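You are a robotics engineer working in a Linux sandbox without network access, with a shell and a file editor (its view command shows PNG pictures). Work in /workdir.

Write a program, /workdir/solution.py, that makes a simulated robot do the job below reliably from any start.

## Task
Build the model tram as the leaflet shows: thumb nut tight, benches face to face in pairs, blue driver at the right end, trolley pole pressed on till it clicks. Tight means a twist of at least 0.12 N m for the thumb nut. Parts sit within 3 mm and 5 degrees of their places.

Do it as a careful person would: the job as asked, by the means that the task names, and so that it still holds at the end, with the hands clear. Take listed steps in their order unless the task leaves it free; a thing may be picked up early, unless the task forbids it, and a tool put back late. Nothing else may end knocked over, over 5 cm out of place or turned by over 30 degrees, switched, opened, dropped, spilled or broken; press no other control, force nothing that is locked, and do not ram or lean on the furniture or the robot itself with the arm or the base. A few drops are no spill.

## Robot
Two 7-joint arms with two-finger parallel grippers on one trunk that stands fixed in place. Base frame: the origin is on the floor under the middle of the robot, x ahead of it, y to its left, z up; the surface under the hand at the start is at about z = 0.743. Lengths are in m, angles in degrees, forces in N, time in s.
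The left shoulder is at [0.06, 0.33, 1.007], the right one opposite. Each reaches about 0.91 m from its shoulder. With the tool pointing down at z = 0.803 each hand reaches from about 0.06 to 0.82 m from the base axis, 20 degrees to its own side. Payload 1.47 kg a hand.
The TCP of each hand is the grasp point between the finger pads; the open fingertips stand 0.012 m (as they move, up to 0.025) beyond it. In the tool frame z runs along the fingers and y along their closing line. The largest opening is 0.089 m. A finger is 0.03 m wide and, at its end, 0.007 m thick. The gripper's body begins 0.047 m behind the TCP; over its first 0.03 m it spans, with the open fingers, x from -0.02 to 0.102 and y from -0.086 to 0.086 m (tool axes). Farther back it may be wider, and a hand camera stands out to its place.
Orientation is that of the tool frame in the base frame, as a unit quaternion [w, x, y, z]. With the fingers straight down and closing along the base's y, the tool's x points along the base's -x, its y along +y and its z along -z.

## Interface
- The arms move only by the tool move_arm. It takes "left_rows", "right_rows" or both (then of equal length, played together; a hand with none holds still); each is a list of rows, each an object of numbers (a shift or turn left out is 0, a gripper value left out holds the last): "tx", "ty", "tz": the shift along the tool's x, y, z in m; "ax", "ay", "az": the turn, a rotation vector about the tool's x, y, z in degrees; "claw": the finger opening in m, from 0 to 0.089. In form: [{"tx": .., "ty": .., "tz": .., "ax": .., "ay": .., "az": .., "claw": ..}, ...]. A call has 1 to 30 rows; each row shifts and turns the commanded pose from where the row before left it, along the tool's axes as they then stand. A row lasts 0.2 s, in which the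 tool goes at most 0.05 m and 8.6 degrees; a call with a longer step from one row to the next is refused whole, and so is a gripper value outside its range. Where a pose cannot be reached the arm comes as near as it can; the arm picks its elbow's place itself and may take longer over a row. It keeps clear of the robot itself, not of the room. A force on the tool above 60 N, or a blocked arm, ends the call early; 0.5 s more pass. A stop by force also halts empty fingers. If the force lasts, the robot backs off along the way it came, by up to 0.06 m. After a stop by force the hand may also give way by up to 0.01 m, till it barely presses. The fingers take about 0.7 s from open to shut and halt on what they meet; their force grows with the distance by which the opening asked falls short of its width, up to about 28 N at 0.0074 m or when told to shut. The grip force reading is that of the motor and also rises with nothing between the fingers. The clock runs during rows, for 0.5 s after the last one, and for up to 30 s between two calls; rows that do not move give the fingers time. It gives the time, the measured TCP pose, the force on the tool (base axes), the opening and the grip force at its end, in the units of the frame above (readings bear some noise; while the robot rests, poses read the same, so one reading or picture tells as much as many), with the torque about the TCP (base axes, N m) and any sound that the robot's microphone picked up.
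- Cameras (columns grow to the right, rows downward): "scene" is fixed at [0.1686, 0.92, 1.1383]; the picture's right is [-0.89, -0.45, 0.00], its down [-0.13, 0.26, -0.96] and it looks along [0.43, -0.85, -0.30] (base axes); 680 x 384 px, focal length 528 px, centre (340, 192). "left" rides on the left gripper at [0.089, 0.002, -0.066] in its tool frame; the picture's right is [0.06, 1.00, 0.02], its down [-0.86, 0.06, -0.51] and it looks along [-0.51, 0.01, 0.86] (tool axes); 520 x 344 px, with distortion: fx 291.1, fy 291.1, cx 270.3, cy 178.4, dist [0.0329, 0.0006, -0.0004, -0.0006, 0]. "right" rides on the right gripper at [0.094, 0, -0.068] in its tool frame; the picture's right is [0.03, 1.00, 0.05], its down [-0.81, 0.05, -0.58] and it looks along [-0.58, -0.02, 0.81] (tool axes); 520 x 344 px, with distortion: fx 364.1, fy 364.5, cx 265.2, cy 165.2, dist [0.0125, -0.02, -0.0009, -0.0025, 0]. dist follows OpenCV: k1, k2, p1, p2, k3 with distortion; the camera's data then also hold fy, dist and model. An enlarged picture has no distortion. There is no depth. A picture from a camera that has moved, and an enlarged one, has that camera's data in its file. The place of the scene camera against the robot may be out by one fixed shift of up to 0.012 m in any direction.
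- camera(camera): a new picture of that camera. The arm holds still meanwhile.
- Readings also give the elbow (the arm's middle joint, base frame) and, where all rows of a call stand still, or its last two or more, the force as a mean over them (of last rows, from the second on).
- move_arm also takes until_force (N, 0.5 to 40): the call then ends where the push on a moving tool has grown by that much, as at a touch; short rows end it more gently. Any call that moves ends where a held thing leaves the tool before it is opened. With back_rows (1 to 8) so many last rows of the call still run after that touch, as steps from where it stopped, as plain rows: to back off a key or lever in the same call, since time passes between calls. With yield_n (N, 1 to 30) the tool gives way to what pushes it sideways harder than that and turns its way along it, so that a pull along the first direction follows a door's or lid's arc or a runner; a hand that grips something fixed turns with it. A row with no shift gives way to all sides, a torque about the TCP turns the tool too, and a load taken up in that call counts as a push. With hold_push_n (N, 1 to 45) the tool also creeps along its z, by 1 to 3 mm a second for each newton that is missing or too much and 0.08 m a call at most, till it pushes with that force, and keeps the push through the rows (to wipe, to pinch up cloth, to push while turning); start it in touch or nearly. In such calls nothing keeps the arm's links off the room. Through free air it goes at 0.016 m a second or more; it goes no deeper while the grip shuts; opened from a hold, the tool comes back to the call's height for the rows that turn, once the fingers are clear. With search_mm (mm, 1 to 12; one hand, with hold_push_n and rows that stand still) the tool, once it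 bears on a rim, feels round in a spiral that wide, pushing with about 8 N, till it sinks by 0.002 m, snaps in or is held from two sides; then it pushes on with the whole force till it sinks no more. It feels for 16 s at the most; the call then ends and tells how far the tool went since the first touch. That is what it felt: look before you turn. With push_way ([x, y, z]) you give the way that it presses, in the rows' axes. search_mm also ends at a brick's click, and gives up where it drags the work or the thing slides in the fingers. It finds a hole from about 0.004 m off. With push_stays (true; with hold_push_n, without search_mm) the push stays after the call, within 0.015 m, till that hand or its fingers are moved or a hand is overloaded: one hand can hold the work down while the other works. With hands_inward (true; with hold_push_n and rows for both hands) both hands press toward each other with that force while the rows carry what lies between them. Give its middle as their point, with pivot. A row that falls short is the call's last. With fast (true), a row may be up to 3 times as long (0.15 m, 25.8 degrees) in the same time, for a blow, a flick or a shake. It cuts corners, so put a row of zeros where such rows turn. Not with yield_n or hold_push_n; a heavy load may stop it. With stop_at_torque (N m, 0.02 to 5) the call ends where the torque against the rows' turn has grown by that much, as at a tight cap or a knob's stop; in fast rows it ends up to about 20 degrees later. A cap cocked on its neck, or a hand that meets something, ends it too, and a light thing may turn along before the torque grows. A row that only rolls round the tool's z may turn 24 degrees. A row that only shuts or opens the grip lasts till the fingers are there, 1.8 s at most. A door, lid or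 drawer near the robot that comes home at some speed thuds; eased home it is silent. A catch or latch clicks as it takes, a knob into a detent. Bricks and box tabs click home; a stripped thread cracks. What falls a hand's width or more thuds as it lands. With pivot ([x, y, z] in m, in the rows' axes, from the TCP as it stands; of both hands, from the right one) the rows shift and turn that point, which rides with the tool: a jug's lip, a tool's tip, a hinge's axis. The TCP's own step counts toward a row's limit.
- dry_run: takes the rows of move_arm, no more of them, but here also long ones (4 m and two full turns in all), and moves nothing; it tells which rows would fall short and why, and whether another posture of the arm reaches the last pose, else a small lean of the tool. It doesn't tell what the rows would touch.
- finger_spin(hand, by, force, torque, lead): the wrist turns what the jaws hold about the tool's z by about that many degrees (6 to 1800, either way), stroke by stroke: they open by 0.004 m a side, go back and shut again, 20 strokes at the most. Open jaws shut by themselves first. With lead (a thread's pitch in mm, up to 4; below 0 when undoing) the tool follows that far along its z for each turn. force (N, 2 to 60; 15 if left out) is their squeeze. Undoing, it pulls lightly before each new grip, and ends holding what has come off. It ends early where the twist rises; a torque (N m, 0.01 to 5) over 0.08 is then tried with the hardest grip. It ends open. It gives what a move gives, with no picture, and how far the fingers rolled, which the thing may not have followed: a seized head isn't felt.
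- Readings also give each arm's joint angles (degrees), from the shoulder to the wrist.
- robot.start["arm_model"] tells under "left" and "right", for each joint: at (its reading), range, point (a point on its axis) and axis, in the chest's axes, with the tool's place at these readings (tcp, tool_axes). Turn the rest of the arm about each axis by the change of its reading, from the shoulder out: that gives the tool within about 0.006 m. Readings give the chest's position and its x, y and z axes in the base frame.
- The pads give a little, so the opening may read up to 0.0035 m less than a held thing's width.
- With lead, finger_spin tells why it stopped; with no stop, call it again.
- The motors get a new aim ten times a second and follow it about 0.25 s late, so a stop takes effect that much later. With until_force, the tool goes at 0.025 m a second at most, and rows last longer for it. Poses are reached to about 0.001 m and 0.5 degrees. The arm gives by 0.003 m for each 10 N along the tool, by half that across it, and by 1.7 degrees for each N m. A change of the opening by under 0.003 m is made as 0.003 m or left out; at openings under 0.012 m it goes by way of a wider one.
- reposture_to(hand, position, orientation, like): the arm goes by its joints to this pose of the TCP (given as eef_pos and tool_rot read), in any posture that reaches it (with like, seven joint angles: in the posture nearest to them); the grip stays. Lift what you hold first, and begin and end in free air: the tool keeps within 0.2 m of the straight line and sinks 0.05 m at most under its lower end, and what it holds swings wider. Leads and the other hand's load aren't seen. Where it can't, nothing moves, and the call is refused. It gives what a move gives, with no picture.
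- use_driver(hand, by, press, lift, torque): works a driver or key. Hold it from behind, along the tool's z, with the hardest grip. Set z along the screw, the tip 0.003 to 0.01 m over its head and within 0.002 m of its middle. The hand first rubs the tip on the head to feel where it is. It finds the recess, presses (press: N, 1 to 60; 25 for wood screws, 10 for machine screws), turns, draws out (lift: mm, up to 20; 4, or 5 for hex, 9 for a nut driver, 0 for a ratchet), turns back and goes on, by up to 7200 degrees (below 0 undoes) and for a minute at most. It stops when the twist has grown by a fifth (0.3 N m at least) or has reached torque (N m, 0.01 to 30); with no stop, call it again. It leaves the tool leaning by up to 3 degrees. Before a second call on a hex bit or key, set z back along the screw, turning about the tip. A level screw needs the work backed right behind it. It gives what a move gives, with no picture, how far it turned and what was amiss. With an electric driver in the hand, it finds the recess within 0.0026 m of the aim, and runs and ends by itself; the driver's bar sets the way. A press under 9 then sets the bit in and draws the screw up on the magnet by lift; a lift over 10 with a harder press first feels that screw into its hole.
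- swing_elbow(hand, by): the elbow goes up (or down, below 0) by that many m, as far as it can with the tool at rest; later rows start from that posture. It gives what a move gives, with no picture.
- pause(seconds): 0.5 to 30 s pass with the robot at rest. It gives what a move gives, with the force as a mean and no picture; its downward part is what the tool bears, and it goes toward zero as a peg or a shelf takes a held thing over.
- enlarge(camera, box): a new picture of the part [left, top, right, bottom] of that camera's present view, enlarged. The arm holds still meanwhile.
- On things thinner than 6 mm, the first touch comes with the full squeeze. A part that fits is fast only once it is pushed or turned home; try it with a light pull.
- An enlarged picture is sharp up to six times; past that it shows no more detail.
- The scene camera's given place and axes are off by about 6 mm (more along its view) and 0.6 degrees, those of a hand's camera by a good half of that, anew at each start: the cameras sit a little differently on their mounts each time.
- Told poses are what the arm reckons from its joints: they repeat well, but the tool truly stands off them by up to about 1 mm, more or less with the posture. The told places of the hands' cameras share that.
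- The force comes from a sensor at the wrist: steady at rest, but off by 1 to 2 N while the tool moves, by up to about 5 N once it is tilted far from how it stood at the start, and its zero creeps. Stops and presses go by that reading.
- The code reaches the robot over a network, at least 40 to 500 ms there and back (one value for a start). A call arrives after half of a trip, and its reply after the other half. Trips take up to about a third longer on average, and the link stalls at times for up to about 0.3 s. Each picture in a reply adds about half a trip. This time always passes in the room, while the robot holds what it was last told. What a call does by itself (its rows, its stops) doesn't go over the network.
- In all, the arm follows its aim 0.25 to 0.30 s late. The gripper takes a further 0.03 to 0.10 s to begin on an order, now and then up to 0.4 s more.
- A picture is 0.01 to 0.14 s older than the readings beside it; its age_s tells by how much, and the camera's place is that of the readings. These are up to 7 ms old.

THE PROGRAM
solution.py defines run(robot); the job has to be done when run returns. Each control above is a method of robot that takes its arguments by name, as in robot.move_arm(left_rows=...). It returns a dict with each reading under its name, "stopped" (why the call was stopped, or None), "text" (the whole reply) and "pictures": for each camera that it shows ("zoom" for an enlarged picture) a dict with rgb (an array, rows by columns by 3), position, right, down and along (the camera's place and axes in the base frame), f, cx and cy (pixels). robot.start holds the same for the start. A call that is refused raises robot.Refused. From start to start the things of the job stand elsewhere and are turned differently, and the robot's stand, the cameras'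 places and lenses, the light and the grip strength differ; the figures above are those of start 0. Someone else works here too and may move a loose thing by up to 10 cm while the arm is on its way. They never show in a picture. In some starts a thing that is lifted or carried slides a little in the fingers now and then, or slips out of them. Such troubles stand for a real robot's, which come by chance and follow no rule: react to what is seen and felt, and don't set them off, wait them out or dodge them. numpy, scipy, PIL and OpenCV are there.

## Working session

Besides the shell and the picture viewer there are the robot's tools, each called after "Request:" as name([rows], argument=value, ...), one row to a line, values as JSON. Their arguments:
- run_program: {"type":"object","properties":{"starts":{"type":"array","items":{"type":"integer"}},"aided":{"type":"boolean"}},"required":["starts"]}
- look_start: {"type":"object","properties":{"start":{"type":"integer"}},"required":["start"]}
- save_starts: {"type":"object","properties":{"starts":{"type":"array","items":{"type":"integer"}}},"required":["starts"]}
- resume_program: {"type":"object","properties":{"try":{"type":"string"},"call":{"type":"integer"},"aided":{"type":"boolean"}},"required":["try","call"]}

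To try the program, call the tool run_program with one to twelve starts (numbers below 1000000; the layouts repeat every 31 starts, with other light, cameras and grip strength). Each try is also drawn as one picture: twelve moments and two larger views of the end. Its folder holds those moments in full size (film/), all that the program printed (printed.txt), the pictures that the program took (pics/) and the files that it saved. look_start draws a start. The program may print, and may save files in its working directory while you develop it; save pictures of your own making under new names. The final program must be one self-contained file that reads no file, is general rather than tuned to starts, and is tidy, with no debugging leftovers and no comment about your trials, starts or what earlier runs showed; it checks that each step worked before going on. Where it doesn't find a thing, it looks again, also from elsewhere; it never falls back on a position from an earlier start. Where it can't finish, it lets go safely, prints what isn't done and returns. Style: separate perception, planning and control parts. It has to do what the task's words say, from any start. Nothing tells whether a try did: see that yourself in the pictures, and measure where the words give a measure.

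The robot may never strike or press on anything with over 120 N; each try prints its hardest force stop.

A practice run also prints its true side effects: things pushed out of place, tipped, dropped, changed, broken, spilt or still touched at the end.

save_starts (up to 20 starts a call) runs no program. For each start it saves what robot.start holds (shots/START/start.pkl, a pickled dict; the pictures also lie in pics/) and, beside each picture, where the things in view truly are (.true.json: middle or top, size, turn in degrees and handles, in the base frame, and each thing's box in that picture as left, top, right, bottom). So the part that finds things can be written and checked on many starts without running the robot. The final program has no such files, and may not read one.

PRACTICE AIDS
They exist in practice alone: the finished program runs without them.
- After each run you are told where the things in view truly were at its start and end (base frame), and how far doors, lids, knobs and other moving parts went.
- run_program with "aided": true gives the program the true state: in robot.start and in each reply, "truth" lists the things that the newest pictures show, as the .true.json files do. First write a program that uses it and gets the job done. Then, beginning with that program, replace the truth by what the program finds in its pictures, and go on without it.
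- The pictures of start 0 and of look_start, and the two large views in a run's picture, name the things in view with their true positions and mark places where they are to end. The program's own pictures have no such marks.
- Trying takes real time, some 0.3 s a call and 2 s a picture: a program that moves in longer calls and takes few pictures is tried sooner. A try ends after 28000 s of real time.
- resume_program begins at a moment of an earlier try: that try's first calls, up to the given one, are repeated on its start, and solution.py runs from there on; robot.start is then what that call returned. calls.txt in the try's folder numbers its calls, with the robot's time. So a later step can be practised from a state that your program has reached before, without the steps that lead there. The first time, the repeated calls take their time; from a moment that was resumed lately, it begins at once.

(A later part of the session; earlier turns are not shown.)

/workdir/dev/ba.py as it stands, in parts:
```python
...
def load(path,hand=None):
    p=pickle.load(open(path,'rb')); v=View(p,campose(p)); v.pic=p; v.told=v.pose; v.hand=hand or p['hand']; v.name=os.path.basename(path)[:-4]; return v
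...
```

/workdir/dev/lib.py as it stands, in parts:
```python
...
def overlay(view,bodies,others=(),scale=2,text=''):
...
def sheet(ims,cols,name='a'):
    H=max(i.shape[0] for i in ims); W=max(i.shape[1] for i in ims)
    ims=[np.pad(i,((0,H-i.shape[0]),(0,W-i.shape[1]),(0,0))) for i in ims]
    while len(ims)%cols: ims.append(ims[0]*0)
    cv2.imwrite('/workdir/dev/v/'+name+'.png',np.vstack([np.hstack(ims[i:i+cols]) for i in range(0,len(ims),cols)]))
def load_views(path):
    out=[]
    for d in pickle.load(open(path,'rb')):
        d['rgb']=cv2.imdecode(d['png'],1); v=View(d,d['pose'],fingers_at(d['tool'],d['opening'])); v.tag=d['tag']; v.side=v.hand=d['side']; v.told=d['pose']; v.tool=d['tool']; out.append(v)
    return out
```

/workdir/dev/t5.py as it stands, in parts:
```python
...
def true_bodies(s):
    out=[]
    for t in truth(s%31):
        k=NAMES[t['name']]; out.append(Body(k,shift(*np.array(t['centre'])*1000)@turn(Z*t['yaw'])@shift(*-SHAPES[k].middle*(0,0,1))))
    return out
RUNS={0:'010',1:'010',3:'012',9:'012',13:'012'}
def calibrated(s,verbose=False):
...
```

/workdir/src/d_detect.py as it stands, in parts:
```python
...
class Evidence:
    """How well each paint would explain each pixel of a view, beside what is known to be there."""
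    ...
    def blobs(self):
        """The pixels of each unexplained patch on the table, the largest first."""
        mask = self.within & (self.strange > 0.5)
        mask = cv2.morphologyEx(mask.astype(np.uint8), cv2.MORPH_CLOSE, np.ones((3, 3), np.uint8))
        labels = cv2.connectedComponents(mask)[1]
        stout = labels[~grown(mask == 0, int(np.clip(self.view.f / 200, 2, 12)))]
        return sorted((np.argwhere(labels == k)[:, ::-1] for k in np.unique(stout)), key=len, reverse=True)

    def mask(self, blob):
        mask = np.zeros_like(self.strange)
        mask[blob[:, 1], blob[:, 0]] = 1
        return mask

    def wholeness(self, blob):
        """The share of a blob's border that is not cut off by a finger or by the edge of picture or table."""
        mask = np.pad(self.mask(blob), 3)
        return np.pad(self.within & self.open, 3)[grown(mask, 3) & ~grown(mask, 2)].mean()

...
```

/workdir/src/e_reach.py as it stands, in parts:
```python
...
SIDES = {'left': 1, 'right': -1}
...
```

```bash
cd /workdir && cat src/d_detect.py src/e_reach.py
```

```text
# ======================================================================================
# Perception: recognising the things in a picture
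# ======================================================================================

def grown(mask, pixels):
    return cv2.dilate(mask.astype(np.uint8), np.ones((2 * pixels + 1,) * 2, np.uint8)) > 0


def pixel_grid(low, high, cell):
    return np.stack(np.meshgrid(*[np.arange(a, b + cell, cell) for a, b in zip(low, high)]), -1)


class Sketch:
    """A coarse drawing of the paints that a body would show in a view, and a ring around them."""

    def __init__(self, view, body, others=(), cells=36):
        corners = view.project(body.hull)
        self.cell = max(1.0, 2 * body.shape.radius / max(view.pixel_size(body.middle), 0.02) / cells)
        self.grid = pixel_grid(np.maximum(corners.min(0), -2000) - 3 * self.cell,
                               np.minimum(corners.max(0), 2500) + 3 * self.cell, self.cell)
        _, _, paint, owner = cast([body, *others], view.eye, view.rays(self.grid.reshape(-1, 2)))
        self.paint, owner = paint.reshape(self.grid.shape[:2]), owner.reshape(self.grid.shape[:2])
        self.inside = owner == 0
        self.ring = grown(self.inside, 3) & ~grown(self.inside, 1)


class Evidence:
    """How well each paint would explain each pixel of a view, beside what is known to be there."""

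    def __init__(self, view, known):
        self.view, self.known = view, list(known)
        self.match = self._match_paints()
        self.table = cv2.morphologyEx((self.match[0] > 0.5).astype(np.uint8), cv2.MORPH_OPEN, np.ones((5, 5), np.uint8))
        self.within, self.open = np.zeros_like(self.table), np.ones_like(self.table)
        ground = [np.argwhere(self.table)[:, ::-1]]
        ground += [view.project(body.hull) for body in self.known if body.kind == 'plinth']
        if sum(map(len, ground)):
            cv2.fillConvexPoly(self.within, cv2.convexHull(np.vstack(ground).clip(-5000, 5000).astype(np.int32)), 1)
        for finger in view.fingers:
            for solid in finger.shape.solids:
                corners = view.project(apply(finger.pose, solid.points)).clip(-5000, 5000)
                cv2.fillConvexPoly(self.open, cv2.convexHull(corners.astype(np.int32)), 0)
        self.open = ~grown(self.open == 0, int(view.f / 50))
        self.explain()

    def _match_paints(self):
        rgb = self.view.soft * (COLOURS['table'] / self.view.green).astype(np.float32)
        green = np.float32(COLOURS['table'])
        share = rgb @ green / (green @ green)
        off_green = norm(rgb - share[..., None] * green) / (1.2 + 0.045 * norm(rgb))
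        if (off_green < 0.6).mean() > 0.05:
            exposure = np.clip(np.median(share[off_green < 0.6]), 0.5, 2)
            rgb, share = rgb / exposure, share / exposure
        hue, light = tint(rgb), lightness(rgb)
        match = [1 / (1 + off_green ** 6 + (share / 1.9) ** 12 + (0.33 / (share + 0.01)) ** 8)]
        for paint_hue, paint_light in zip(TINTS[1:], LIGHTNESSES[1:]):
            depth = np.clip(hue @ paint_hue / (paint_hue @ paint_hue + 1e-6), 0.5, 1.4)
            miss = (norm(hue - depth[..., None] * paint_hue) / (0.17 + 0.12 * norm(paint_hue))) ** 2
            lighter = light - paint_light
            miss += (lighter / np.where(lighter > 0, 0.55, 0.95)) ** 2
            match.append((1 - match[0]) / (1 + (miss / 2) ** 2))
        return np.array(match, np.float32)

    def explain(self):
        """Works out which pixels the table and the known bodies leave unexplained."""
        view = self.view
        grid = pixel_grid((0, 0), view.size, 3)
        _, _, paint, owner = cast(self.known, view.eye, view.rays(grid.reshape(-1, 2)))
        rows, columns = ((np.arange(n) + 1) // 3 for n in view.size[::-1])
        paint, owner = (a.reshape(grid.shape[:2])[rows][:, columns] for a in (paint, owner))
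        slack = int(np.clip(view.f / 250, 2, 8))
        self.explained = np.max([self.match[p] * grown(paint == p, slack) for p in np.unique(paint)], 0)
        self.covered = grown(owner >= 0, slack)
        self.explained[self.covered] = np.maximum(np.minimum(1, 2.5 * self.explained), self.match[0])[self.covered]
        printed = [number for number, body in enumerate(self.known) if body.kind in ('leaflet', 'hand')]
        self.explained[grown(np.isin(owner, printed), 3 * slack)] = 1
        self.strange = (1 - self.explained) * self.open
        seeming = 0.4 * (1 - self.match[0]) + 0.6 * self.match
        self.gain = (seeming * self.strange - self.explained * ~self.covered) * self.open

    def blobs(self):
        """The pixels of each unexplained patch on the table, the largest first."""
        mask = self.within & (self.strange > 0.5)
        mask = cv2.morphologyEx(mask.astype(np.uint8), cv2.MORPH_CLOSE, np.ones((3, 3), np.uint8))
        labels = cv2.connectedComponents(mask)[1]
        stout = labels[~grown(mask == 0, int(np.clip(self.view.f / 200, 2, 12)))]
        return sorted((np.argwhere(labels == k)[:, ::-1] for k in np.unique(stout)), key=len, reverse=True)

    def mask(self, blob):
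        mask = np.zeros_like(self.strange)
        mask[blob[:, 1], blob[:, 0]] = 1
        return mask

    def wholeness(self, blob):
        """The share of a blob's border that is not cut off by a finger or by the edge of picture or table."""
        mask = np.pad(self.mask(blob), 3)
        return np.pad(self.within & self.open, 3)[grown(mask, 3) & ~grown(mask, 2)].mean()

    def _cells(self, image, grid, cell):
        image = cv2.blur(image, (int(cell) | 1,) * 2)
        return self.view.sample(grid, image) * self.view.shows(grid)

    def slide(self, body, blob, cache):
        """The body slid along its level to where it best explains a blob, and its score there."""
        view, sketch = self.view, Sketch(self.view, body)
        key = round(sketch.cell, 1)
        if key not in cache:
            grid = pixel_grid(blob.min(0) - 44 * sketch.cell, blob.max(0) + 44 * sketch.cell, sketch.cell)
            cache[key] = grid, *(self._cells(image, grid, sketch.cell) for image in (self.mask(blob), self.strange)), {}
        grid, own, strange, gains = cache[key]

        def summed(image, mask):
            return cv2.matchTemplate(image, mask.astype(np.float32), cv2.TM_CCORR)

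        area = max(sketch.inside.sum(), 1)
        score = -0.4 * summed(strange, sketch.ring) / max(sketch.ring.sum(), 1)
        for paint in np.unique(sketch.paint[sketch.inside]):
            if paint not in gains:
                gains[paint] = self._cells(self.gain[paint], grid, sketch.cell)
            score += summed(gains[paint], sketch.inside & (sketch.paint == paint)) / area
        score[summed(own, sketch.inside) < 0.1 * area] = -1
        row, column = np.unravel_index(score.argmax(), score.shape)
        middle = view.on_level(view.project(body.middle) + grid[row, column] - sketch.grid[0, 0], body.middle[2])
        return score.max(), body.at(shift(*(middle - body.middle)) @ body.pose)

    def rate(self, body):
        """How well a body's paints match what shows of it, and which share of it shows."""
        sketch = Sketch(self.view, body, self.known, 64)
        pixels = np.clip(np.rint(sketch.grid).astype(int), 0, self.view.size - 1)
        at = pixels[..., 1], pixels[..., 0]
        shown = self.view.shows(sketch.grid) & self.open[at]
        inside, ring = sketch.inside & shown, sketch.ring & shown
        if not inside.any():
            return 0.0, 0.0
        agree = 0.4 + 0.6 * self.match[(sketch.paint, *at)] - 1.4 * self.match[0][at]
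        score = agree[inside].mean() - 0.4 * self.strange[at][ring].sum() / max(ring.sum(), 1)
        return score, inside.sum() / Sketch(self.view, body, (), 64).inside.sum()


class Sighting:
    """A guess at a body, fitted to a view and judged by its edges and its paints."""

    def __init__(self, evidence, body, freedom=None, reach=None):
        view = evidence.view
        if freedom is None:
            upright = body.pose[2, 2] > 0.999
            freedom = [20, 20, 0.4, 0.05, 0.05, 30] if upright else [20, 20, 1, 4, 4, 30]
        self.fit = Fit(body, [view], evidence.known, freedom, reach or max(3.0, 0.08 * body.shape.radius))
        self.body = self.fit.body
        self.paints, self.shown = evidence.rate(self.body)
        self.score = (self.paints + self.fit.quality) / 2
        self.is_sound = self.shown > 0.5 and self.score > (0.5 if body.kind in FIXTURES else 0.62)


def guesses(evidence, blob, kinds, levels, toppled):
    """Resting bodies that may explain a blob, with their scores, the best first."""
    view, cache, found = evidence.view, {}, []
    for kind in kinds:
        for number, up in enumerate(ups(kind, toppled)):
            full = 30 if kind in ROUND and abs(up[2]) == 1 else 180 if kind not in ONE_WAY and abs(up[2]) == 1 else 360
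            for level in levels(kind):
                height = Body(kind, resting(kind, up, 0, Z * level)).middle[2]
                spot = np.r_[view.on_level(blob.mean(0), height)[:2], level]
                sketch = Sketch(view, Body(kind, resting(kind, up, 45, spot)))
                if sketch.inside.sum() * sketch.cell ** 2 > 5 * len(blob):
                    continue

                def tried(yaw, spot):
                    return *evidence.slide(Body(kind, resting(kind, up, yaw, spot)), blob, cache), yaw

                coarse = [tried(yaw, spot) for yaw in range(0, full, 20)]
                peaks = [c for k, c in enumerate(coarse) if c[0] >= max(coarse[k - 1][0], coarse[(k + 1) % len(coarse)][0])]
                for best in sorted(peaks, key=lambda c: -c[0])[:2]:
                    for step in (8, 3) if best[0] > 0.1 else ():
                        there = np.r_[best[1].middle[:2], level]
                        best = max((tried(best[2] + k * step, there) for k in (-1, 0, 1)), key=lambda c: c[0])
                    found.append(best[:2])
    return sorted(found, key=lambda guess: -guess[0])


def recognise(evidence, kinds, levels, toppled):
    """Sightings of the things that a view leaves unexplained; each then counts as known in it."""
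    view, found, barren = evidence.view, [], set()
    while len(found) < 8:
        blobs = [blob for blob in evidence.blobs() if tuple(blob[0]) not in barren
                 and (evidence.wholeness(blob) > 0.8 or view.shows(blob, view.size / 3).any())]
        if not blobs or len(barren) > 4:
            break
        sightings = [Sighting(evidence, body) for _, body in guesses(evidence, blobs[0], kinds, levels, toppled)[:6]]
        sightings = [sighting for sighting in sightings if sighting.is_sound]
        if sightings:
            found.append(max(sightings, key=lambda s: s.score + 0.03 * np.log(s.body.shape.radius)))
            evidence.known.append(found[-1].body)
            evidence.explain()
        else:
            barren.add(tuple(blobs[0][0]))
    return found


def stray(view, blob, level):
    """A body that stands for a blob which is none of the known things."""
    centre, size, yaw = cv2.minAreaRect(view.on_level(blob, level)[:, :2].astype(np.float32))
    shape = Shape([block(size[0] + 1, size[1] + 1, (0, min(60, 5 + 1.5 * min(size))), 'wood')])
    return Body('stray', shift(*centre, level) @ turn(Z * yaw), shape)


def mark_strength(view, body, others):
    """How much the marked strip of a body differs from the plain one; None where they do not show."""
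    colours = []
    for xs, y, zs in MARKS[body.kind]:
        points = apply(body.pose, [(x, y, z) for x in xs for z in zs])
        pixels = view.project(points)
        depth = cast([body, *others, *view.fingers], view.eye, unit(points - view.eye))[0]
        seen = view.shows(pixels, 2) & (depth > norm(points - view.eye) - 2.5)
        if seen.sum() < 15:
            return None
        colours.append(view.sample(pixels[None, seen])[0].mean(0))
    return norm(tint(colours[0]) - tint(colours[1]))


def straight_edge(points):
    """The frame of the longest line of points across the robot's front, and where they lie along it."""
    def lined_up(yaw):
        local = apply(turn(Z * -yaw), points)
        depth = np.sort(local[:, 0])
        start = depth[np.argmax(np.searchsorted(depth, depth + 14) - np.arange(len(depth)))]
        return local[np.abs(local[:, 0] - start - 7) <= 7]

    yaw = max(np.arange(-50, 50, 0.5), key=lambda yaw: len(lined_up(yaw)))
    return turn(Z * yaw) @ shift(np.median(lined_up(yaw)[:, 0])), lined_up(yaw)[:, 1]


class Table:
    """The table's height and outline, and the leaflet on it, as far as wide views have shown them."""

    def __init__(self, level):
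        self.level, self.shots, self.leaflet = level, [], None

    def add(self, evidence):
        table = cv2.morphologyEx(evidence.table, cv2.MORPH_OPEN, np.ones((13, 13), np.uint8)) > 0
        rim = table & grown(~table & evidence.open, 1)
        paper = ~grown(evidence.match[PAINT['white']] < 0.6, 1)
        self.shots.append((evidence.view, [np.argwhere(mask)[:, ::-1] for mask in (
            table & grown(~np.pad(table, 1), 1)[1:-1, 1:-1], rim, rim & grown(paper, 5))]))

    def _points(self, which):
        points = np.vstack([view.on_level(pixels[which], self.level) for view, pixels in self.shots])
        return np.unique(np.rint(points[norm(points[:, :2]) < 1500] / 5), axis=0) * 5

    def outline(self):
        rim, pale = self._points(1), self._points(2)
        self.frame = straight_edge(rim[rim[:, 0] < 600])[0]
        local = apply(inv(self.frame), self._points(0))
        self.low, self.high = np.r_[0, local[:, 1].min()], local[:, :2].max(0)
        pale = pale[(self.edge_gap(pale) > 40) & (apply(inv(self.frame), pale)[:, 0] > 380)]
        self.leaflet = None
        if len(pale) > 30:
            frame, along = straight_edge(pale)
            along = max(np.split(np.sort(along), np.flatnonzero(np.diff(np.sort(along)) > 60) + 1), key=len)
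            unseen = max(0, 425 - np.ptp(along))
            self.leaflet = Body('leaflet', shift(z=self.level) @ frame,
                                leaflet_shape((along[0] - unseen, along[-1] + unseen)))

    def wall_gap(self, points):
        """How far points are from the lines of the side and back edges, where walls may stand."""
        local = apply(inv(self.frame), points)
        return np.minimum((self.high - local[..., :2]).min(-1), local[..., 1] - self.low[1])

    def edge_gap(self, points):
        return np.minimum(self.wall_gap(points), apply(inv(self.frame), points)[..., 0])


# ======================================================================================
# Planning: what an arm reaches, and ways that keep the hand off things
# ======================================================================================

SIDES = {'left': 1, 'right': -1}
WIDEST = 88.5
DOWN = np.diag([1.0, -1.0, -1.0, 1.0])


def shoulder(side):
    return np.array([60.0, 330.0 * SIDES[side], 1007.0])


class Posture:
    """How an arm with its elbow up stands for each of an array of tool poses."""
    UPPER, FORE, FORE_KINK, OFFSET, HAND = 297.7, 351.2, np.radians(12.75), 76.0, 247.0

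    def __init__(self, poses, side):
        along = poses[..., :3, 2]
        flange = poses[..., :3, 3] - self.HAND * along - shoulder(side)
        outward = unit(np.cross(along, np.cross(Z, flange)))
        for _ in range(6):
            wrist = flange - self.OFFSET * outward
            length = np.clip(norm(wrist), 100, self.UPPER + self.FORE - 0.01)[..., None]
            dip = np.arccos((length ** 2 + self.FORE ** 2 - self.UPPER ** 2) / (2 * length * self.FORE))
            way, hinge = unit(wrist), unit(np.cross(Z, wrist))
            self.forearm = way * np.cos(dip + self.FORE_KINK) + np.cross(hinge, way) * np.sin(dip + self.FORE_KINK)
            axis = np.cross(self.forearm, along)
            sense = np.where(dot(axis, hinge) < -0.1, -1.0, 1.0)
            outward = unit(outward + 1.5 * unit(np.cross(along, axis * sense)))
        self.wrist, self.stretch = wrist + shoulder(side), norm(wrist)
        self.bend = (sense * np.degrees(np.arccos(np.clip(dot(self.forearm, along), -1, 1))))[..., 0]
        self.roll = np.degrees(np.arctan2(dot(poses[..., :3, 1], outward), dot(poses[..., :3, 0], outward)))[..., 0]

    @property
    def strain(self):
        """Zero in comfort, growing toward the arm's limits, and infinite past them."""
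        def past(value, easy, limit):
            return np.maximum(0, (value - easy) / (limit - easy))

        shares = np.array([past(self.stretch, 615, 647), past(self.stretch, 260, 170),
                           past(np.abs(self.roll), 125, 165), past(self.bend, 125, 160)])
        return np.where(shares.max(0) < 1, 3 * (shares ** 2).sum(0) + 3 * np.minimum(1, past(self.bend, 22, 5)), np.inf)


def tip_length(opening):
    """How far the fingertips stand beyond the TCP."""
    return np.sqrt(54.7 ** 2 - (opening / 2 - 9.4) ** 2) - 29.7


def fingers_at(tool, opening):
    return [Body('finger', tool @ turn((0, 0, angle)) @ shift(0, opening / 2, tip_length(opening)))
            for angle in (0, 180)]


def lean_and_yaw(pose, side, roll=None):
    """A tool's lean off the vertical, and its yaw counted on from the middle of the wrist's range."""
    lean = swing(-Z, pose[:3, 2])
    posture = Posture(pose, side)
    near = heading(posture.wrist - shoulder(side)) + (posture.roll if roll is None else roll)
    return np.r_[lean[:2], near + wrap(heading((turn(-lean) @ pose)[:3, 0]) - near)]


def sweep(start, goal, side, roll=None):
    """Poses on the straight line between two, turning the way that the wrist allows."""
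    first, last = np.r_[start[:3, 3], lean_and_yaw(start, side, roll)], np.r_[goal[:3, 3], lean_and_yaw(goal, side)]
    count = int(max(norm((last - first)[:3]) / 40, norm((last - first)[3:]) / 8)) + 2
    return np.array([shift(*p[:3]) @ turn((*p[3:5], 0)) @ turn(Z * p[5]) @ DOWN
                     for p in np.linspace(first, last, count)])


class Hand:
    """The room that a gripper takes at an opening: as a shape, and as points on fingers, body and wrist."""
    BODY = [block((-22, 30), 106, (-80, -47), 'white'), block(74, 106, (-150, -80), 'white'),
            block((-57, -31), 32, (-122, -80), 'finger'), block((73, 113), 40, (-102, -62), 'finger'),
            Solid([(x, y, z) for x, z in ((37, -120), (37, -140), (85, -90), (85, -105)) for y in (-9, 9)], 'finger')]
    WRIST = rod(96, (-295, -150), 'white', sides=8)

    def __init__(self, opening):
        pieces = [[solid.moved(finger.pose) for finger in fingers_at(np.eye(4), opening)]
                  for solid in SHAPES['finger'].solids]
        self.shape = Shape([*sum(pieces, []), *self.BODY, self.WRIST])
        self.fingers = np.vstack([solid.skin(4) for solid in sum(pieces[:3], [])])
        self.body = np.vstack([solid.skin(14) for solid in pieces[3] + self.BODY])
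        self.wrist = self.WRIST.skin(30)


@functools.cache
def hand_at(opening):
    return Hand(min(opening, WIDEST))


class Terrain:
    """The heights of the things on the table, each spread sideways by a few margins."""
    CELL, CORNER, CELLS = 2.0, np.array([0.0, -1000.0]), np.array([700, 1000])

    def __init__(self, table, bodies):
        self.table = table
        self.top = np.full(self.CELLS[::-1], table.level, np.float32)
        pieces = [apply(body.pose, solid.points) for body in bodies for solid in body.shape.solids if solid.paint]
        for points in sorted(pieces, key=lambda points: points[:, 2].max()):
            cv2.fillConvexPoly(self.top, cv2.convexHull(self.cells(points)), float(points[:, 2].max()))
        self.spread = {margin: cv2.dilate(self.top, np.ones((margin + 1,) * 2, np.uint8)) for margin in (2, 8, 22)}

    def cells(self, points):
        return np.clip(np.rint((points[..., :2] - self.CORNER) / self.CELL), 0, self.CELLS - 1).astype(np.int32)

    def above(self, points, margin):
        cells = self.cells(points)
        return (points[..., 2] - self.spread[margin][cells[..., 1], cells[..., 0]]).min(-1)

    def free_radius(self, points):
        empty = cv2.distanceTransform((self.top < self.table.level + 1).astype(np.uint8), cv2.DIST_L2, 5)
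        cells = self.cells(points)
        return np.minimum(self.CELL * empty[cells[..., 1], cells[..., 0]], self.table.edge_gap(points) - 25)

    def headroom(self, poses, opening, side, margins=(2, 8)):
        """How far tool poses could sink before hand or forearm meet something; far below zero at a wall."""
        hand, posture = hand_at(round(opening)), Posture(poses, side)
        ring = np.array([(0, 0, -55), *[apply(turn(Z * angle), (55, 0, -35)) for angle in range(0, 360, 45)]])
        arm = np.concatenate([apply_each(poses, hand.wrist),
                              *[(posture.wrist - back * posture.forearm)[..., None, :] + ring for back in (0, 90, 180)]], -2)
        body = apply_each(poses, hand.body)
        room = np.min([self.above(apply_each(poses, hand.fingers), margins[0]),
                       self.above(body, margins[1]) - 5, self.above(arm, 22) - 10], 0)
        return np.where(np.minimum(self.table.wall_gap(body).min(-1), self.table.wall_gap(arm).min(-1) - 25) > -10,
                        room, -1000)

    def route(self, arm, start, goal, opening, load=None):
        """Poses from a start to a goal that rise just enough to pass over things; None if there is no way."""
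        poses = sweep(start, goal, arm.side, arm.roll if start is arm.aim else None)
        room = self.headroom(poses, opening, arm.side, (22, 22))
        if load:
            room = np.minimum(room, self.above(apply_each(poses @ load.pose, load.shape.skin), 22))
        if room.min() < -250:
            return None
        needed = maximum_filter1d(poses[:, 2, 3] - room + 14, 3)
        arch = np.minimum(np.maximum.accumulate(needed), np.maximum.accumulate(needed[::-1])[::-1])
        poses[:, 2, 3] = np.maximum(poses[:, 2, 3], arch)
        return [*poses, goal]
```

```bash
cd /workdir && cat src/f_plan.py src/g_control.py && cat dev/lib.py dev/collect.py dev/t5.py dev/t7.py dev/truth.py
```

```text
# ======================================================================================
# Planning: grips, places to set things down, handovers and viewpoints
# ======================================================================================

SPREAD = 14.0


class World:
    """What is believed of the table: the loose things on it, and the parts built in, by seat name."""

    def __init__(self, table):
        self.table, self.loose, self.model, self.reserved = table, [], {}, []

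    def bodies(self, but=None):
        return [body for body in [*self.loose, *self.model.values(), self.table.leaflet] if body and body is not but]

    def terrain(self, but=None):
        return Terrain(self.table, self.bodies(but))

    def of_kind(self, kind):
        return [body for body in self.loose if body.kind == kind]

    def place_of(self, seat):
        return self.model[seat.base].pose @ seat.pose


@dataclass
class Grips:
    """Tool poses in a part's frame, with the width held and a cost for each."""
    poses: np.ndarray
    widths: np.ndarray
    costs: np.ndarray


@dataclass
class Plan:
    """An arm takes a body with a grip and brings it to a goal: its seat, a free spot, or the other hand."""
    cost: float
    side: str
    body: Body
    grip: np.ndarray
    width: float
    goal: np.ndarray
    to_seat: bool = False
    onward: 'Plan' = None


@functools.cache
def moving_grips(kind):
    """Grips from all around a part's pinches in which only the pads touch it."""
    shape, found = SHAPES[kind], []
    for point, axis, width in PINCHES[kind]:
        frame = shift(*point)
        along = unit(np.cross(axis, np.cross(axis, Z if abs(axis[2]) < 0.8 else Y)))
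        frame[:3, :3] = np.c_[np.cross(axis, along), axis, along]
        hands = [hand_at(width + extra).shape for extra in (1, SPREAD)]
        for lean, flip, depth, aside in itertools.product(range(0, 360, 15), (0, 180), (3, 6, 10), (0, -8, 8)):
            grip = frame @ turn(Y * lean) @ turn(Z * flip) @ shift(aside, 0, depth - tip_length(width))
            points = apply(inv(grip), shape.skin)
            points = points[points[:, 2] < 26]
            if all(hand.distance(points).min() > 0.1 for hand in hands):
                lever = norm((point - shape.middle)[:2])
                found.append((grip, width, 6 / depth + abs(aside) / 8 + lever / 30 + (6 if width == 6 else 0)))
    return Grips(*map(np.array, zip(*found)))


def seating_grips(kind, place, seat):
    """The grips with which a part can be built in, and the pose in which it then ends."""
    tip, width = SEATING_GRIPS[kind]
    found = []
    for flip, likeness in itertools.product((0, 180), likenesses(kind)):
        grip = shift(*tip) @ turn(Z * flip) @ DOWN @ shift(z=-tip_length(width))
        looks_outward = (seat.pose @ grip)[0, 0] * seat.pose[0, 3] < -40
        found.append((likeness @ grip, width, 1.5 * looks_outward, place @ inv(likeness)))
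    *grips, goals = map(np.array, zip(*found))
    return Grips(*grips), goals


def effort(tools, side):
    """The cost of an arm's tool poses near the table: strain and lean, and infinite out of reach."""
    lean = np.degrees(np.arccos(np.clip(-tools[..., 2, 2], -1, 1)))
    return np.where((lean < 68) & (np.abs(tools[..., 2, 1]) < 0.5), Posture(tools, side).strain + lean / 15, np.inf)


def in_order(costs, limit):
    """The indices of the lowest finite costs, the lowest first."""
    order = np.argsort(costs, axis=None)[:limit]
    return zip(*np.unravel_index(order[np.isfinite(costs.ravel()[order])], costs.shape))


class Planner:
    """Finds ways to bring one loose body to its seat, or to other places on the table."""

    def __init__(self, world, body):
        self.world, self.kind, self.terrain = world, body.kind, world.terrain(body)
        self.ground = Terrain(world.table, world.bodies(body) + world.reserved)

    def _fits(self, tool, width, side):
        return all(self.terrain.headroom(tool, width + extra, side) > 0.4 for extra in (0, SPREAD))

    def _picks(self, body, grips, side):
        """The cost of taking a body where it lies with each grip."""
        costs = grips.costs + effort(body.pose @ grips.poses, side)
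        for (k,) in in_order(costs, None):
            if not self._fits(body.pose @ grips.poses[k], grips.widths[k], side):
                costs[k] = np.inf
        return costs

    def _seatings(self, seat, side):
        """The seating grips, with what it costs an arm to build the part in with each."""
        grips, goals = seating_grips(self.kind, self.world.place_of(seat), seat)
        hovers = shift(z=seat.depth + 25) @ goals @ grips.poses
        room = self.terrain.headroom(hovers, grips.widths[0], side)
        grips.costs = np.where(room > -20, grips.costs + effort(hovers, side), np.inf)
        return grips, goals

    def direct(self, body, seat):
        plans = []
        for side in SIDES:
            grips, goals = self._seatings(seat, side)
            costs = self._picks(body, grips, side)
            plans += [Plan(costs[k], side, body, grips.poses[k], grips.widths[k], goals[k], True)
                      for (k,) in in_order(costs, 3)]
        return sorted(plans, key=lambda plan: plan.cost)

    def spots(self, body, up_directions, spacing=40):
        """Resting poses on free parts of the table, with a cost for distance and lack of room."""
        grid = np.array(list(itertools.product(range(320, 800, spacing), range(-600, 640, spacing),
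                                               [self.world.table.level])))
        room = self.ground.free_radius(grid) - body.shape.radius * (0.6 if body.shape.radius > 60 else 1)
        grid, room = grid[room > 14], room[room > 14]
        turned = np.array([resting(self.kind, up, yaw, np.zeros(3)) for up in up_directions for yaw in range(0, 360, 30)])
        poses = (np.array([shift(*spot) for spot in grid]).reshape(-1, 1, 4, 4) @ turned).reshape(-1, 4, 4)
        costs = np.repeat(norm(grid - body.middle) / 200 + 40 / room, len(turned))
        points = apply_each(poses, body.shape.skin[::3])
        free = (self.ground.above(points * (1, 1, 0) + Z * self.world.table.level, 22) > -1) \
            & (self.world.table.edge_gap(points).min(-1) > 30)
        return poses[free], costs[free]

    def moves(self, body, goals, goal_costs, limit=6):
        """Plans that set a body down at one of some poses."""
        grips, plans = moving_grips(self.kind), []
        for side in SIDES:
            picks = self._picks(body, grips, side)
            usable = np.array([k for (k,) in in_order(picks, 240)], int)
            costs = np.where(norm(goals[:, :3, 3] - shoulder(side)) < 830, goal_costs, np.inf)
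            near = np.array([k for (k,) in in_order(costs, 900)], int)
            near = np.r_[near[:100], near[100::5]]
            if not len(usable) or not len(near):
                continue
            tools = goals[near, None] @ grips.poses[usable]
            total = costs[near, None] + picks[usable] + effort(tools, side)
            for column, k in enumerate(usable):
                lowest = apply_each(tools[:, column], hand_at(round(grips.widths[k])).shape.hull)[..., 2].min(-1)
                total[lowest < self.world.table.level + 0.4, column] = np.inf
            taken = set()
            for row, column in in_order(total, 1500):
                k = usable[column]
                if len(taken) < 2 * limit and not {('goal', row), ('grip', k)} & taken \
                        and self._fits(tools[row, column], grips.widths[k], side):
                    taken |= {('goal', row), ('grip', k)}
                    plans.append(Plan(total[row, column], side, body, grips.poses[k], grips.widths[k], goals[near[row]]))
        return sorted(plans, key=lambda plan: plan.cost)

    def stagings(self, body, seat):
        """Plans that set a body down where it can be taken with a seating grip."""
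        goals, costs = self.spots(body, ups(self.kind, False))
        onward = np.full(len(goals), np.inf)
        for side in SIDES:
            grips, _ = self._seatings(seat, side)
            onward = np.minimum(onward, (grips.costs + effort(goals[:, None] @ grips.poses, side)).min(1, initial=np.inf))
        return self.moves(body, goals, costs + 1.5 * onward + 4)

    def handovers(self, body, seat):
        """Plans in which one hand lifts a body and the other takes it over with a seating grip."""
        grips, plans = moving_grips(self.kind), []
        for giver, taker in itertools.permutations(SIDES):
            picks, (seatings, goals) = self._picks(body, grips, giver), self._seatings(seat, taker)
            pairs = picks[:, None] + seatings.costs
            for k, n in in_order(pairs, None):
                giving, taking = hand_at(round(grips.widths[k]) + 8), hand_at(seatings.widths[n] + SPREAD)
                between = inv(seatings.poses[n]) @ grips.poses[k]
                room = min(taking.shape.distance(apply(between, giving.fingers[::3])).min(),
                           taking.shape.distance(apply(between, giving.body)).min() - 3)
                pairs[k, n] += 12 / room if room > 2.5 else np.inf
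            for k, n in in_order(pairs, 4):
                for cost, meeting in self._meetings(giver, grips.poses[k], taker, seatings.poses[n]):
                    onward = Plan(0, taker, body, seatings.poses[n], seatings.widths[n], goals[n], True)
                    plans.append(Plan(pairs[k, n] + cost, giver, body, grips.poses[k], grips.widths[k], meeting,
                                      onward=onward))
        return sorted(plans, key=lambda plan: plan.cost)

    def _meetings(self, giver, giving, taker, taking):
        """Poses of a part, low over free table, that both hands reach with their grips."""
        level, inward = self.world.table.level, -SIDES[taker]
        grid = np.array(list(itertools.product(range(400, 720, 40), range(-240, 280, 40), (level + 90, level + 170))))
        costs = 60 / np.clip(self.ground.free_radius(grid), 10, 80) + np.abs(grid[:, 1]) / 200 + (grid[:, 2] - level) / 60
        best = np.argsort(costs)[:40]
        turned = np.array([turn(Z * yaw) @ turn(X * inward * lean) @ turn(Z * roll) @ DOWN for yaw, lean, roll in
                           itertools.product(range(-60, 61, 20), range(25, 75, 15), range(0, 360, 20))])
        takes = np.array([shift(*spot) for spot in grid[best]])[:, None] @ turned
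        gives = takes @ inv(taking) @ giving
        total = costs[best, None] + Posture(takes, taker).strain + Posture(gives, giver).strain \
            + 3 * norm(takes[..., :3, 2] - unit(inward * Y - Z)) + 3 * norm(gives[..., :3, 2] + unit(inward * Y + Z))
        clear = ((total[k], takes[k] @ inv(taking)) for k in in_order(total, 400)
                 if min(self.terrain.headroom(takes[k], 40, taker), self.terrain.headroom(gives[k], 40, giver)) > 30)
        return itertools.islice(clear, 0, 30, 15)

    def plans(self, body, seat):
        """Plans that bring a body to its seat or nearer to it, the best first."""
        direct = self.direct(body, seat)
        yield from direct
        yield from self.stagings(body, seat) if self.kind != 'pole' else ()
        yield from self.handovers(body, seat) if self.kind in ('pole', 'side') else ()
        goals, costs = self.spots(body, ups(self.kind), 70)
        middle = norm(goals[:, :2, 3] - (520, 0)) / 100
        yield from self.moves(body, goals, costs + middle + (0 if self.kind == 'pole' else 6 * (1 - goals[:, 2, 2])))


def in_the_way(body, places):
    """Whether a body lies too near each of some places of the plinth."""
    margin = {'floor': 18, 'truck': 22, 'wheelset': 22, 'tray': 10, 'peg': 10, 'stray': 10, 'leaflet': 70}.get(body.kind, 32)
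    local = (apply(body.pose, body.shape.skin[::2])[:, :2] - places[:, None, :2, 3]) @ places[:, :2, :2]
    return (np.abs(local) < SHAPES['plinth'].high[:2] + margin).all(-1).any(-1)


def work_places(world, plinth):
    """Places for the plinth, its present one first, with costs for poor reach, for clearing and for the move."""
    table = world.table
    moves = np.array(list(itertools.product(range(420, 700, 20), range(-200, 220, 20), range(-90, 91, 15))))
    places = np.array([plinth.pose, *[shift(x, y, table.level) @ turn(Z * (heading(plinth.pose[:, 0]) + yaw))
                                      for x, y, yaw in moves]])
    costs = np.r_[0, 2 + norm(moves[:, :2] - plinth.middle[:2]) / 150 + np.abs(moves[:, 2]) / 90]
    tools = np.array([shift(x, 0, 175) @ turn(Z * flip) @ DOWN for x in (-95, 0, 95) for flip in (0, 180)])
    strains = np.array([Posture(places[:, None] @ tools, side).strain for side in SIDES])
    costs += np.minimum(strains, 4).mean((0, 2)) * 6
    costs += np.where(np.isfinite(strains.reshape(2, -1, 3, 2).min((0, 3))).all(1), 0, 100)
    edge = table.edge_gap(apply_each(places, plinth.shape.hull)).min(-1)
    costs += np.where(edge > 20, 60 / np.clip(edge, 20, 100), 100)
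    for body in world.bodies(plinth):
        movable = body.kind not in (*FIXTURES, 'side')
        costs[1:] += in_the_way(body, places[1:]) * ((2.5 if body.shape.radius > 30 else 1.5) if movable else 1000)
    return places, np.where(costs < 500, costs, np.inf)


def viewpoint(mount, target, distance, attitude, above_middle=0.15):
    """The tool pose of a given attitude whose camera sees a target from a distance, clear of the fingers."""
    camera = attitude @ mount
    return shift(*(target - distance * unit(camera[:3, :3] @ (0, -above_middle, 1)) - camera[:3, 3])) @ attitude


def attitude(yaw, tilt, ahead=0):
    """A tool that points down with its camera toward yaw; tilt steepens the view, ahead leans it along x."""
    return turn(Y * -ahead) @ turn(Z * yaw) @ turn(Y * -tilt) @ DOWN


def viewpoints(terrain, arm, target, distance, yaw, tilt):
    """Reachable viewpoints for a target with room below them, the nearest to the wished one first."""
    changes = np.array(list(itertools.product(range(-180, 180, 15), (-15, 0, 15, 30), (0, 15, 30), (0, 60))))
    tools = np.array([viewpoint(arm.mount, target, distance + farther, attitude(yaw + around, tilt + steeper, ahead))
                      for around, steeper, ahead, farther in changes])
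    costs = Posture(tools, arm.side).strain + norm(changes / (15, 15, 20, 60))
    return (tools[k] for (k,) in in_order(costs, None) if terrain.headroom(tools[k], arm.opening, arm.side, (22, 22)) > 14)


# ======================================================================================
# Control: one arm with its gripper and camera
# ======================================================================================

class Setback(Exception):
    """A step did not work out; it may be tried again."""


def camera_pose(picture):
    left, _, right = np.linalg.svd(np.array([picture['right'], picture['down'], picture['along']]).T)
    pose = shift(*1000 * np.asarray(picture['position']))
    pose[:3, :3] = left @ right
    return pose


def rows_through(start, poses, stride=49.0, twist=8.5):
    """The rows of move_arm that lead from a pose through others, in steps of limited size."""
    rows = []
    for pose in poses:
        way = inv(start) @ pose
        rotation = rotvec_of(way)
        count = max(1, int(np.ceil(norm(way[:3, 3]) / stride - 1e-6)), int(np.ceil(norm(rotation) / twist)))
        for done in range(count):
            step = np.r_[apply(turn(-rotation * done / count), way[:3, 3]) / 1000, rotation] / count
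            rows.append(dict(zip(('tx', 'ty', 'tz', 'ax', 'ay', 'az'), step.tolist())))
        start = pose
    return rows


class Arm:
    """Moves one hand, keeping track of the pose it was told (aim) and the one it reads (pose)."""

    def __init__(self, robot, side):
        self.robot, self.side = robot, side
        self._read(robot.start)
        self.aim = self.pose
        self.lens = robot.start['pictures'].get(side) or robot.camera(camera=side)['pictures'][side]
        self.told_mount = inv(self.pose) @ camera_pose(self.lens)
        self.correction = np.eye(4)

    def _read(self, reply):
        side = self.side
        self.pose = shift(*1000 * np.asarray(reply[f'{side}_eef_pos']))
        self.pose[:3, :3] = Rotation.from_quat(np.roll(reply[f'{side}_tool_rot'], -1)).as_matrix()
        self.force = np.asarray(reply[f'{side}_ft_force'], float)
        self.torque = np.asarray(reply[f'{side}_ft_torque'], float)
        self.opening = 1000 * reply[f'{side}_opening']
        self.roll = SIDES[side] * reply[f'{side}_joint angles'][6]
        self.elbow = 1000 * np.asarray(reply[f'{side}_elbow'])
        self.stopped, self.text = reply['stopped'], reply['text']

    @property
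    def mount(self):
        return self.told_mount @ self.correction

    def play(self, rows, **options):
        """Runs rows, and tells whether all of them ran."""
        for first in range(0, len(rows), 30):
            self._read(self.robot.move_arm(**{f'{self.side}_rows': rows[first:first + 30]}, **options))
            if self.stopped:
                self.aim = self.pose
                return False
        return True

    def follow(self, poses, stride=49.0, rest=1):
        """Goes through poses in free air."""
        rows = rows_through(self.aim, poses, stride) + [{}] * rest
        self.aim = poses[-1]
        if not self.play(rows):
            raise Setback(f'the {self.side} arm was stopped: {self.stopped}')
        miss = gap(self.pose, self.aim)
        if norm(miss[:3]) > 6 or norm(miss[3:]) > 3:
            self.aim = self.pose
            raise Setback(f'the {self.side} arm fell short')

    def can_follow(self, poses):
        some = [poses[k] for k in np.unique(np.linspace(0, len(poses) - 1, 28).round().astype(int))]
        reply = self.robot.dry_run(**{f'{self.side}_rows': rows_through(self.aim, some, 2000, 180)})
        return 'every row is in reach' in reply['text']

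    def set_opening(self, opening):
        self.play([{'claw': float(np.clip(opening, 0, WIDEST)) / 1000}])

    def picture(self, points=None):
        """A view through the hand's camera: all that it sees, or enlarged around points."""
        lens = self.lens
        size = np.array(lens['rgb'].shape[1::-1])
        low, high = np.zeros(2), size
        if points is not None:
            local = apply(inv(self.pose @ self.mount), points)
            flat = np.clip(local[:, :2] / np.maximum(local[:, 2:], 1), -1.2, 1.2)
            pixels = flat * (1 + lens['dist'][0] * dot(flat, flat)) * lens['f'] + (lens['cx'], lens['cy'])
            low, high = np.clip(pixels.min(0) - 2, 0, size), np.clip(pixels.max(0) + 2, 0, size)
        half = size / 2 * np.clip(((high - low) / size).max(), 0.17, 1)
        middle = np.clip((low + high) / 2, half, size - half)
        box = np.rint(np.r_[middle - half, middle + half]).astype(int).tolist()
        picture = self.robot.enlarge(camera=self.side, box=box)['pictures']['zoom']
        return View(picture, camera_pose(picture) @ self.correction, fingers_at(self.pose, self.opening))
import sys, pickle, glob, time, os
np_files=os.environ.get('SRC')
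def _load(files):
    for f in files: exec(compile(open(f).read(),f,'exec'),globals())
if os.path.exists('/workdir/src/b_kit.py') and not os.environ.get('M0'): _load(sorted(glob.glob('/workdir/src/*.py')))
else: _load(['/workdir/src/a_geometry.py','/workdir/dev/models0.py','/workdir/src/c_fit.py'])
np.set_printoptions(precision=2,suppress=True,linewidth=200)
def campose(pic):
    P=np.eye(4); U,_,Vt=np.linalg.svd(np.array([pic['right'],pic['down'],pic['along']]).T); P[:3,:3]=U@Vt; P[:3,3]=np.array(pic['position'])*1000; return P
def overlay(view,bodies,others=(),scale=2,text=''):
    im=(255*(view.rgb[...,::-1]/255.)**.6).astype('u1'); im=cv2.resize(im,None,fx=scale,fy=scale,interpolation=cv2.INTER_CUBIC)
    for b in bodies:
        fing=view.fingers; view.fingers=[f for f in fing if f is not b]
        t=Trace(view,b,[o for o in [*bodies,*others] if o is not b],1.3); view.fingers=fing
        if not len(t.points): continue
        s=t.support(b.pose)
        for p,q in zip(t.pixels,s):
            x,y=np.rint((p+.5)*scale-.5).astype(int); im[y:y+1+(scale>1),x:x+1+(scale>1)]=(0,255,0) if q>.5 else (255,0,255)
    cv2.putText(im,text,(3,12),0,0.45,(0,255,255),1)
    return im
def sheet(ims,cols,name='a'):
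    H=max(i.shape[0] for i in ims); W=max(i.shape[1] for i in ims)
    ims=[np.pad(i,((0,H-i.shape[0]),(0,W-i.shape[1]),(0,0))) for i in ims]
    while len(ims)%cols: ims.append(ims[0]*0)
    cv2.imwrite('/workdir/dev/v/'+name+'.png',np.vstack([np.hstack(ims[i:i+cols]) for i in range(0,len(ims),cols)]))
def load_views(path):
    out=[]
    for d in pickle.load(open(path,'rb')):
        d['rgb']=cv2.imdecode(d['png'],1); v=View(d,d['pose'],fingers_at(d['tool'],d['opening'])); v.tag=d['tag']; v.side=v.hand=d['side']; v.told=d['pose']; v.tool=d['tool']; out.append(v)
    return out
import pickle
def viewpoint(mount,target,distance,yaw,tilt,ahead=0,up=0.15):
    tool=turn((0,-ahead,0))@turn(Z*yaw)@turn((0,-tilt,0))@DOWN
    cam=tool@mount
    return shift(*(target-distance*unit(cam[:3,:3]@(0,-up,1))-cam[:3,3]))@tool
def blobs0(view):
    t=tint(view.soft); g=(t[...,0]<-0.15)&(t[...,1]>-0.3)
    c=np.median(view.soft[g],0); s=view.soft@c/(c@c)
    e=norm(view.soft-s[...,None]*c)/(2+0.03*norm(view.soft))
    green=((e<1.6)&(s<1.7)&(s>.3)).astype('u1'); core=cv2.morphologyEx(green,cv2.MORPH_OPEN,np.ones((7,7),'u1'))
    n,lab,st,_=cv2.connectedComponentsWithStats(core); big=lab==1+st[1:,4].argmax()
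    hull=cv2.convexHull(cv2.findNonZero(big.astype('u1'))); inside=cv2.fillConvexPoly(np.zeros_like(green),hull,1)
    for f in view.fingers:
        for so in f.shape.solids:
            h=cv2.convexHull(view.project(apply(f.pose,so.points)).clip(-3000,3000).astype('i4')); cv2.fillConvexPoly(inside,h,0); cv2.polylines(inside,[h],True,0,15)
    m=cv2.morphologyEx(inside&(1-green),cv2.MORPH_CLOSE,np.ones((3,3),'u1'))
    n,lab,st,_=cv2.connectedComponentsWithStats(m); thick=cv2.erode(m,np.ones((4,4),'u1'))
    return [st[k,:4] for k in range(1,n) if thick[lab==k].any()]
def run(robot):
    arms={s:Arm(robot,s) for s in SIDES}; out=[]; log=open('log.txt','w')
    fl=[t for t in robot.start['truth'] if t['name']=='tram floor'][0] if isinstance(robot.start['truth'],list) else [t for t in robot.start['truth']['things'] if t['name']=='tram floor'][0]
    F=np.array(fl['centre'])*1000
    def go(a,T):
        try: a.follow(sweep(a.aim,T,a.side)[1:],rest=2)
        except Setback as e: print(e,T[:3,3],a.text,file=log)
    def keep(a,v,tag):
        out.append(dict(tag=tag,side=a.side,png=cv2.imencode('.png',v.rgb)[1],f=v.f,cx=v.centre[0]+.5,cy=v.centre[1]+.5,pose=v.pose,tool=a.pose,opening=a.opening))
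    def park(a): go(a,shift(420,340*SIDES[a.side],960)@DOWN)
    park(arms['right'])
    seen=[]
    for a in arms.values():
        g=SIDES[a.side]
        for y,yaw,tilt in ((500,-90,5),(290,-90,22),(60,90,15)):
            go(a,viewpoint(a.mount,np.array([620,y*g,740.]),490,yaw*g,tilt,17,0.0))
            w=a.picture(); keep(a,w,'wide')
            for x0,y0,bw,bh in blobs0(w):
                if min(x0,y0)<3 or x0+bw>w.size[0]-3 or y0+bh>w.size[1]-3: continue
                c=w.on_level(np.array([x0+bw/2,y0+bh/2]),755)
                if any(norm(c-s)<25 for s in seen): continue
                seen.append(c)
                keep(a,a.picture(w.on_level(np.array([[x0-10,y0-10],[x0+bw+10,y0+bh+10]]),740)),'zoom')
        az=heading(F-shoulder(a.side))
        for roll,tilt in ((115,25),(70,-12),(20,30),(-20,-12),(-70,30),(-115,-5)):
            for ah in (0,10,20,30):
                T=viewpoint(a.mount,F,230+4*max(0,10-tilt)+ah,az+g*roll,tilt,ah)
                if Posture(T,a.side).strain<2: break
            go(a,T); keep(a,a.picture(Body('floor',shift(*F)@turn(Z*fl['yaw'])).hull*1.0),'calib')
        a._read(robot.swing_elbow(hand=a.side,by=0.3)); park(a)
    pickle.dump(out,open('views.pkl','wb'))
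from lib import *
from truth import truth
NAMES={'cobbled plinth':'plinth','wheelset':'wheelset','tram truck':'truck','tram floor':'floor','tram bench':'bench','driver figure':'driver','passenger figure':'passenger','tram side':'side','tram cab':'cab','tram roof':'roof','destination box':'box'}
def true_bodies(s):
    out=[]
    for t in truth(s%31):
        k=NAMES[t['name']]; out.append(Body(k,shift(*np.array(t['centre'])*1000)@turn(Z*t['yaw'])@shift(*-SHAPES[k].middle*(0,0,1))))
    return out
RUNS={0:'010',1:'010',3:'012',9:'012',13:'012'}
def calibrated(s,verbose=False):
    V=load_views(f'/workdir/runs/{RUNS[s]}_start{s}/views.pkl'); B=true_bodies(s); F=[b for b in B if b.kind=='floor'][0]; zs=[]
    for h in SIDES:
        fits=[]
        for v in V:
            if v.side==h and v.tag=='calib':
                f=Fit(F,[v],freedom=[20,20,10,.01,.01,30],reach=14); fits.append(Fit(f.body,[v],freedom=ANY_POSE,reach=2))
        C,P=calibrate(fits); zs.append(P[2,3])
        if verbose: print(s,h,[round(f.quality,2) for f in fits],gap(C,np.eye(4)),gap(P,F.pose),'res',np.std([gap(f.views[0].pose@C@inv(f.views[0].pose)@f.pose,P) for f in fits],0))
        for v in V:
            if v.side==h: v.pose=v.told@C
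    return V,B,np.mean(zs)
if __name__=='__main__':
    import collections
    S=collections.defaultdict(list)
    for s in RUNS:
        V,B,z=calibrated(s,True)
        for v in V:
            if v.tag=='wide': continue
            sm=cv2.blur(v.soft,(9,9)); r,g,b=np.moveaxis(np.log(sm+4),-1,0); gr=np.minimum(g-r,g-b); c=np.median(sm[gr>np.percentile(gr,95)-.08],0)
            im=v.soft*np.array(COLOURS['table'])/c
            px=np.stack(np.meshgrid(np.arange(0,520,3),np.arange(0,v.size[1],3)),-1); d,n,p,o=cast(B+v.fingers,v.eye,v.rays(px.reshape(-1,2))); p=p.reshape(px.shape[:2])
            for k,i in PAINT.items():
                m=cv2.erode((p==i).astype('u1'),np.ones((3,3),'u1'))>0
                if m.sum()>3 and k!='table':
                    x=im[::3,::3][m]; x=x[np.random.permutation(len(x))[:40]]; S[k].append(np.c_[tint(x),np.log(x.mean(1)+10),x])
    for k,v in S.items():
        v=np.vstack(v); q=np.percentile(v[:,:3],[10,90],0); print(k,len(v),np.median(v,0)[3:].round(),np.median(v,0)[:3],(q[1]-q[0])/2.56,'was',TINTS[PAINT[k]])
from t5 import *
for s in map(int,sys.argv[1:]):
    V,B,z=calibrated(s); t=time.time(); T=Table(z); W=World(T)
    for h in SIDES:
        g=[v for v in V if v.side==h][0].green
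        for v in V:
            if v.side==h: v.green=g
    for v in V:
        if v.tag=='wide': T.add(Evidence(v,[]))
    T.outline(); print(s,'table',heading(T.frame[:,0]),T.frame[:2,3],T.low,T.high,'leaflet',T.leaflet and (heading(T.leaflet.pose[:,0]),apply(inv(T.frame),T.leaflet.middle),T.leaflet.shape.high-T.leaflet.shape.low))
    out=[]
    for v in V:
        if v.tag!='zoom': continue
        ev=Evidence(v,W.bodies())
        for x in recognise(ev,COUNTS,lambda k:[z+4] if k=='side' else [z],False):
            W.loose.append(x.body); m=[b for b in B if b.kind==x.body.kind]; e=''
            if m:
                b=min(m,key=lambda b:norm(b.middle-x.body.middle)); e=f' {norm(b.middle-x.body.middle):.1f}'+(f'/{wrap(heading(b.pose[:,0])-heading(x.body.pose[:,0])):.0f}' if b.kind in ONE_WAY else '')
            out.append(f'{x.body.kind} {x.score:.2f}{e}')
    print(round(time.time()-t),'s',', '.join(out)); print('  missing',{k:n-len(W.of_kind(k)) for k,n in COUNTS.items() if n!=len(W.of_kind(k))})
import json
def truth(s):
    th={}
    for c in ['scene','left','right']:
        for t in json.load(open(f'/workdir/shots/{s}/pics/000_{c}.true.json'))['things']:
            th[(t['name'],tuple(t['centre']))]=t
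    return list(th.values())
```

View /workdir/start0/pics/000_scene.png

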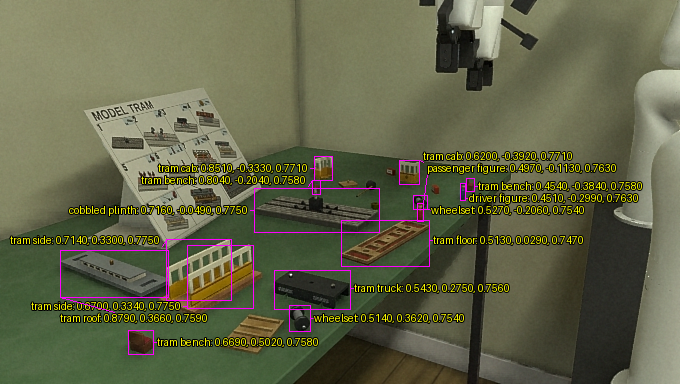

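```bash
cd /workdir/dev && cat > t8.py <<'EOF'
from t5 import *
import os
def cached(s):
    p=f'/tmp/cal{s}.pkl'
    V=load_views(f'/workdir/runs/{RUNS[s]}_start{s}/views.pkl'); B=true_bodies(s)
    if not os.path.exists(p):
        V2,_,z=calibrated(s); pickle.dump(([v.pose for v in V2],z),open(p,'wb'))
    P,z=pickle.load(open(p,'rb'))
    for v,q in zip(V,P): v.pose=q
    for h in SIDES:
        g=[v for v in V if v.side==h][0].green
        for v in V:
            if v.side==h: v.green=g
    return V,B,z
if __name__=='__main__':
    ims=[]
    for s in map(int,sys.argv[1:]):
        V,B,z=cached(s)
        for v in V:
            if v.tag=='wide':
                ev=Evidence(v,[]); im=overlay(v,[],scale=1)
                for b in ev.blobs():
                    c,_=cv2.findContours(ev.mask(b).astype('u1'),cv2.RETR_LIST,cv2.CHAIN_APPROX_NONE); cv2.drawContours(im,c,-1,(255,0,255) if ev.wholeness(b)>.8 else (255,255,0),1)
                ims.append(im)
    sheet(ims,3)
EOF
python3 t8.py 1 13
```

```text
(no output)
```

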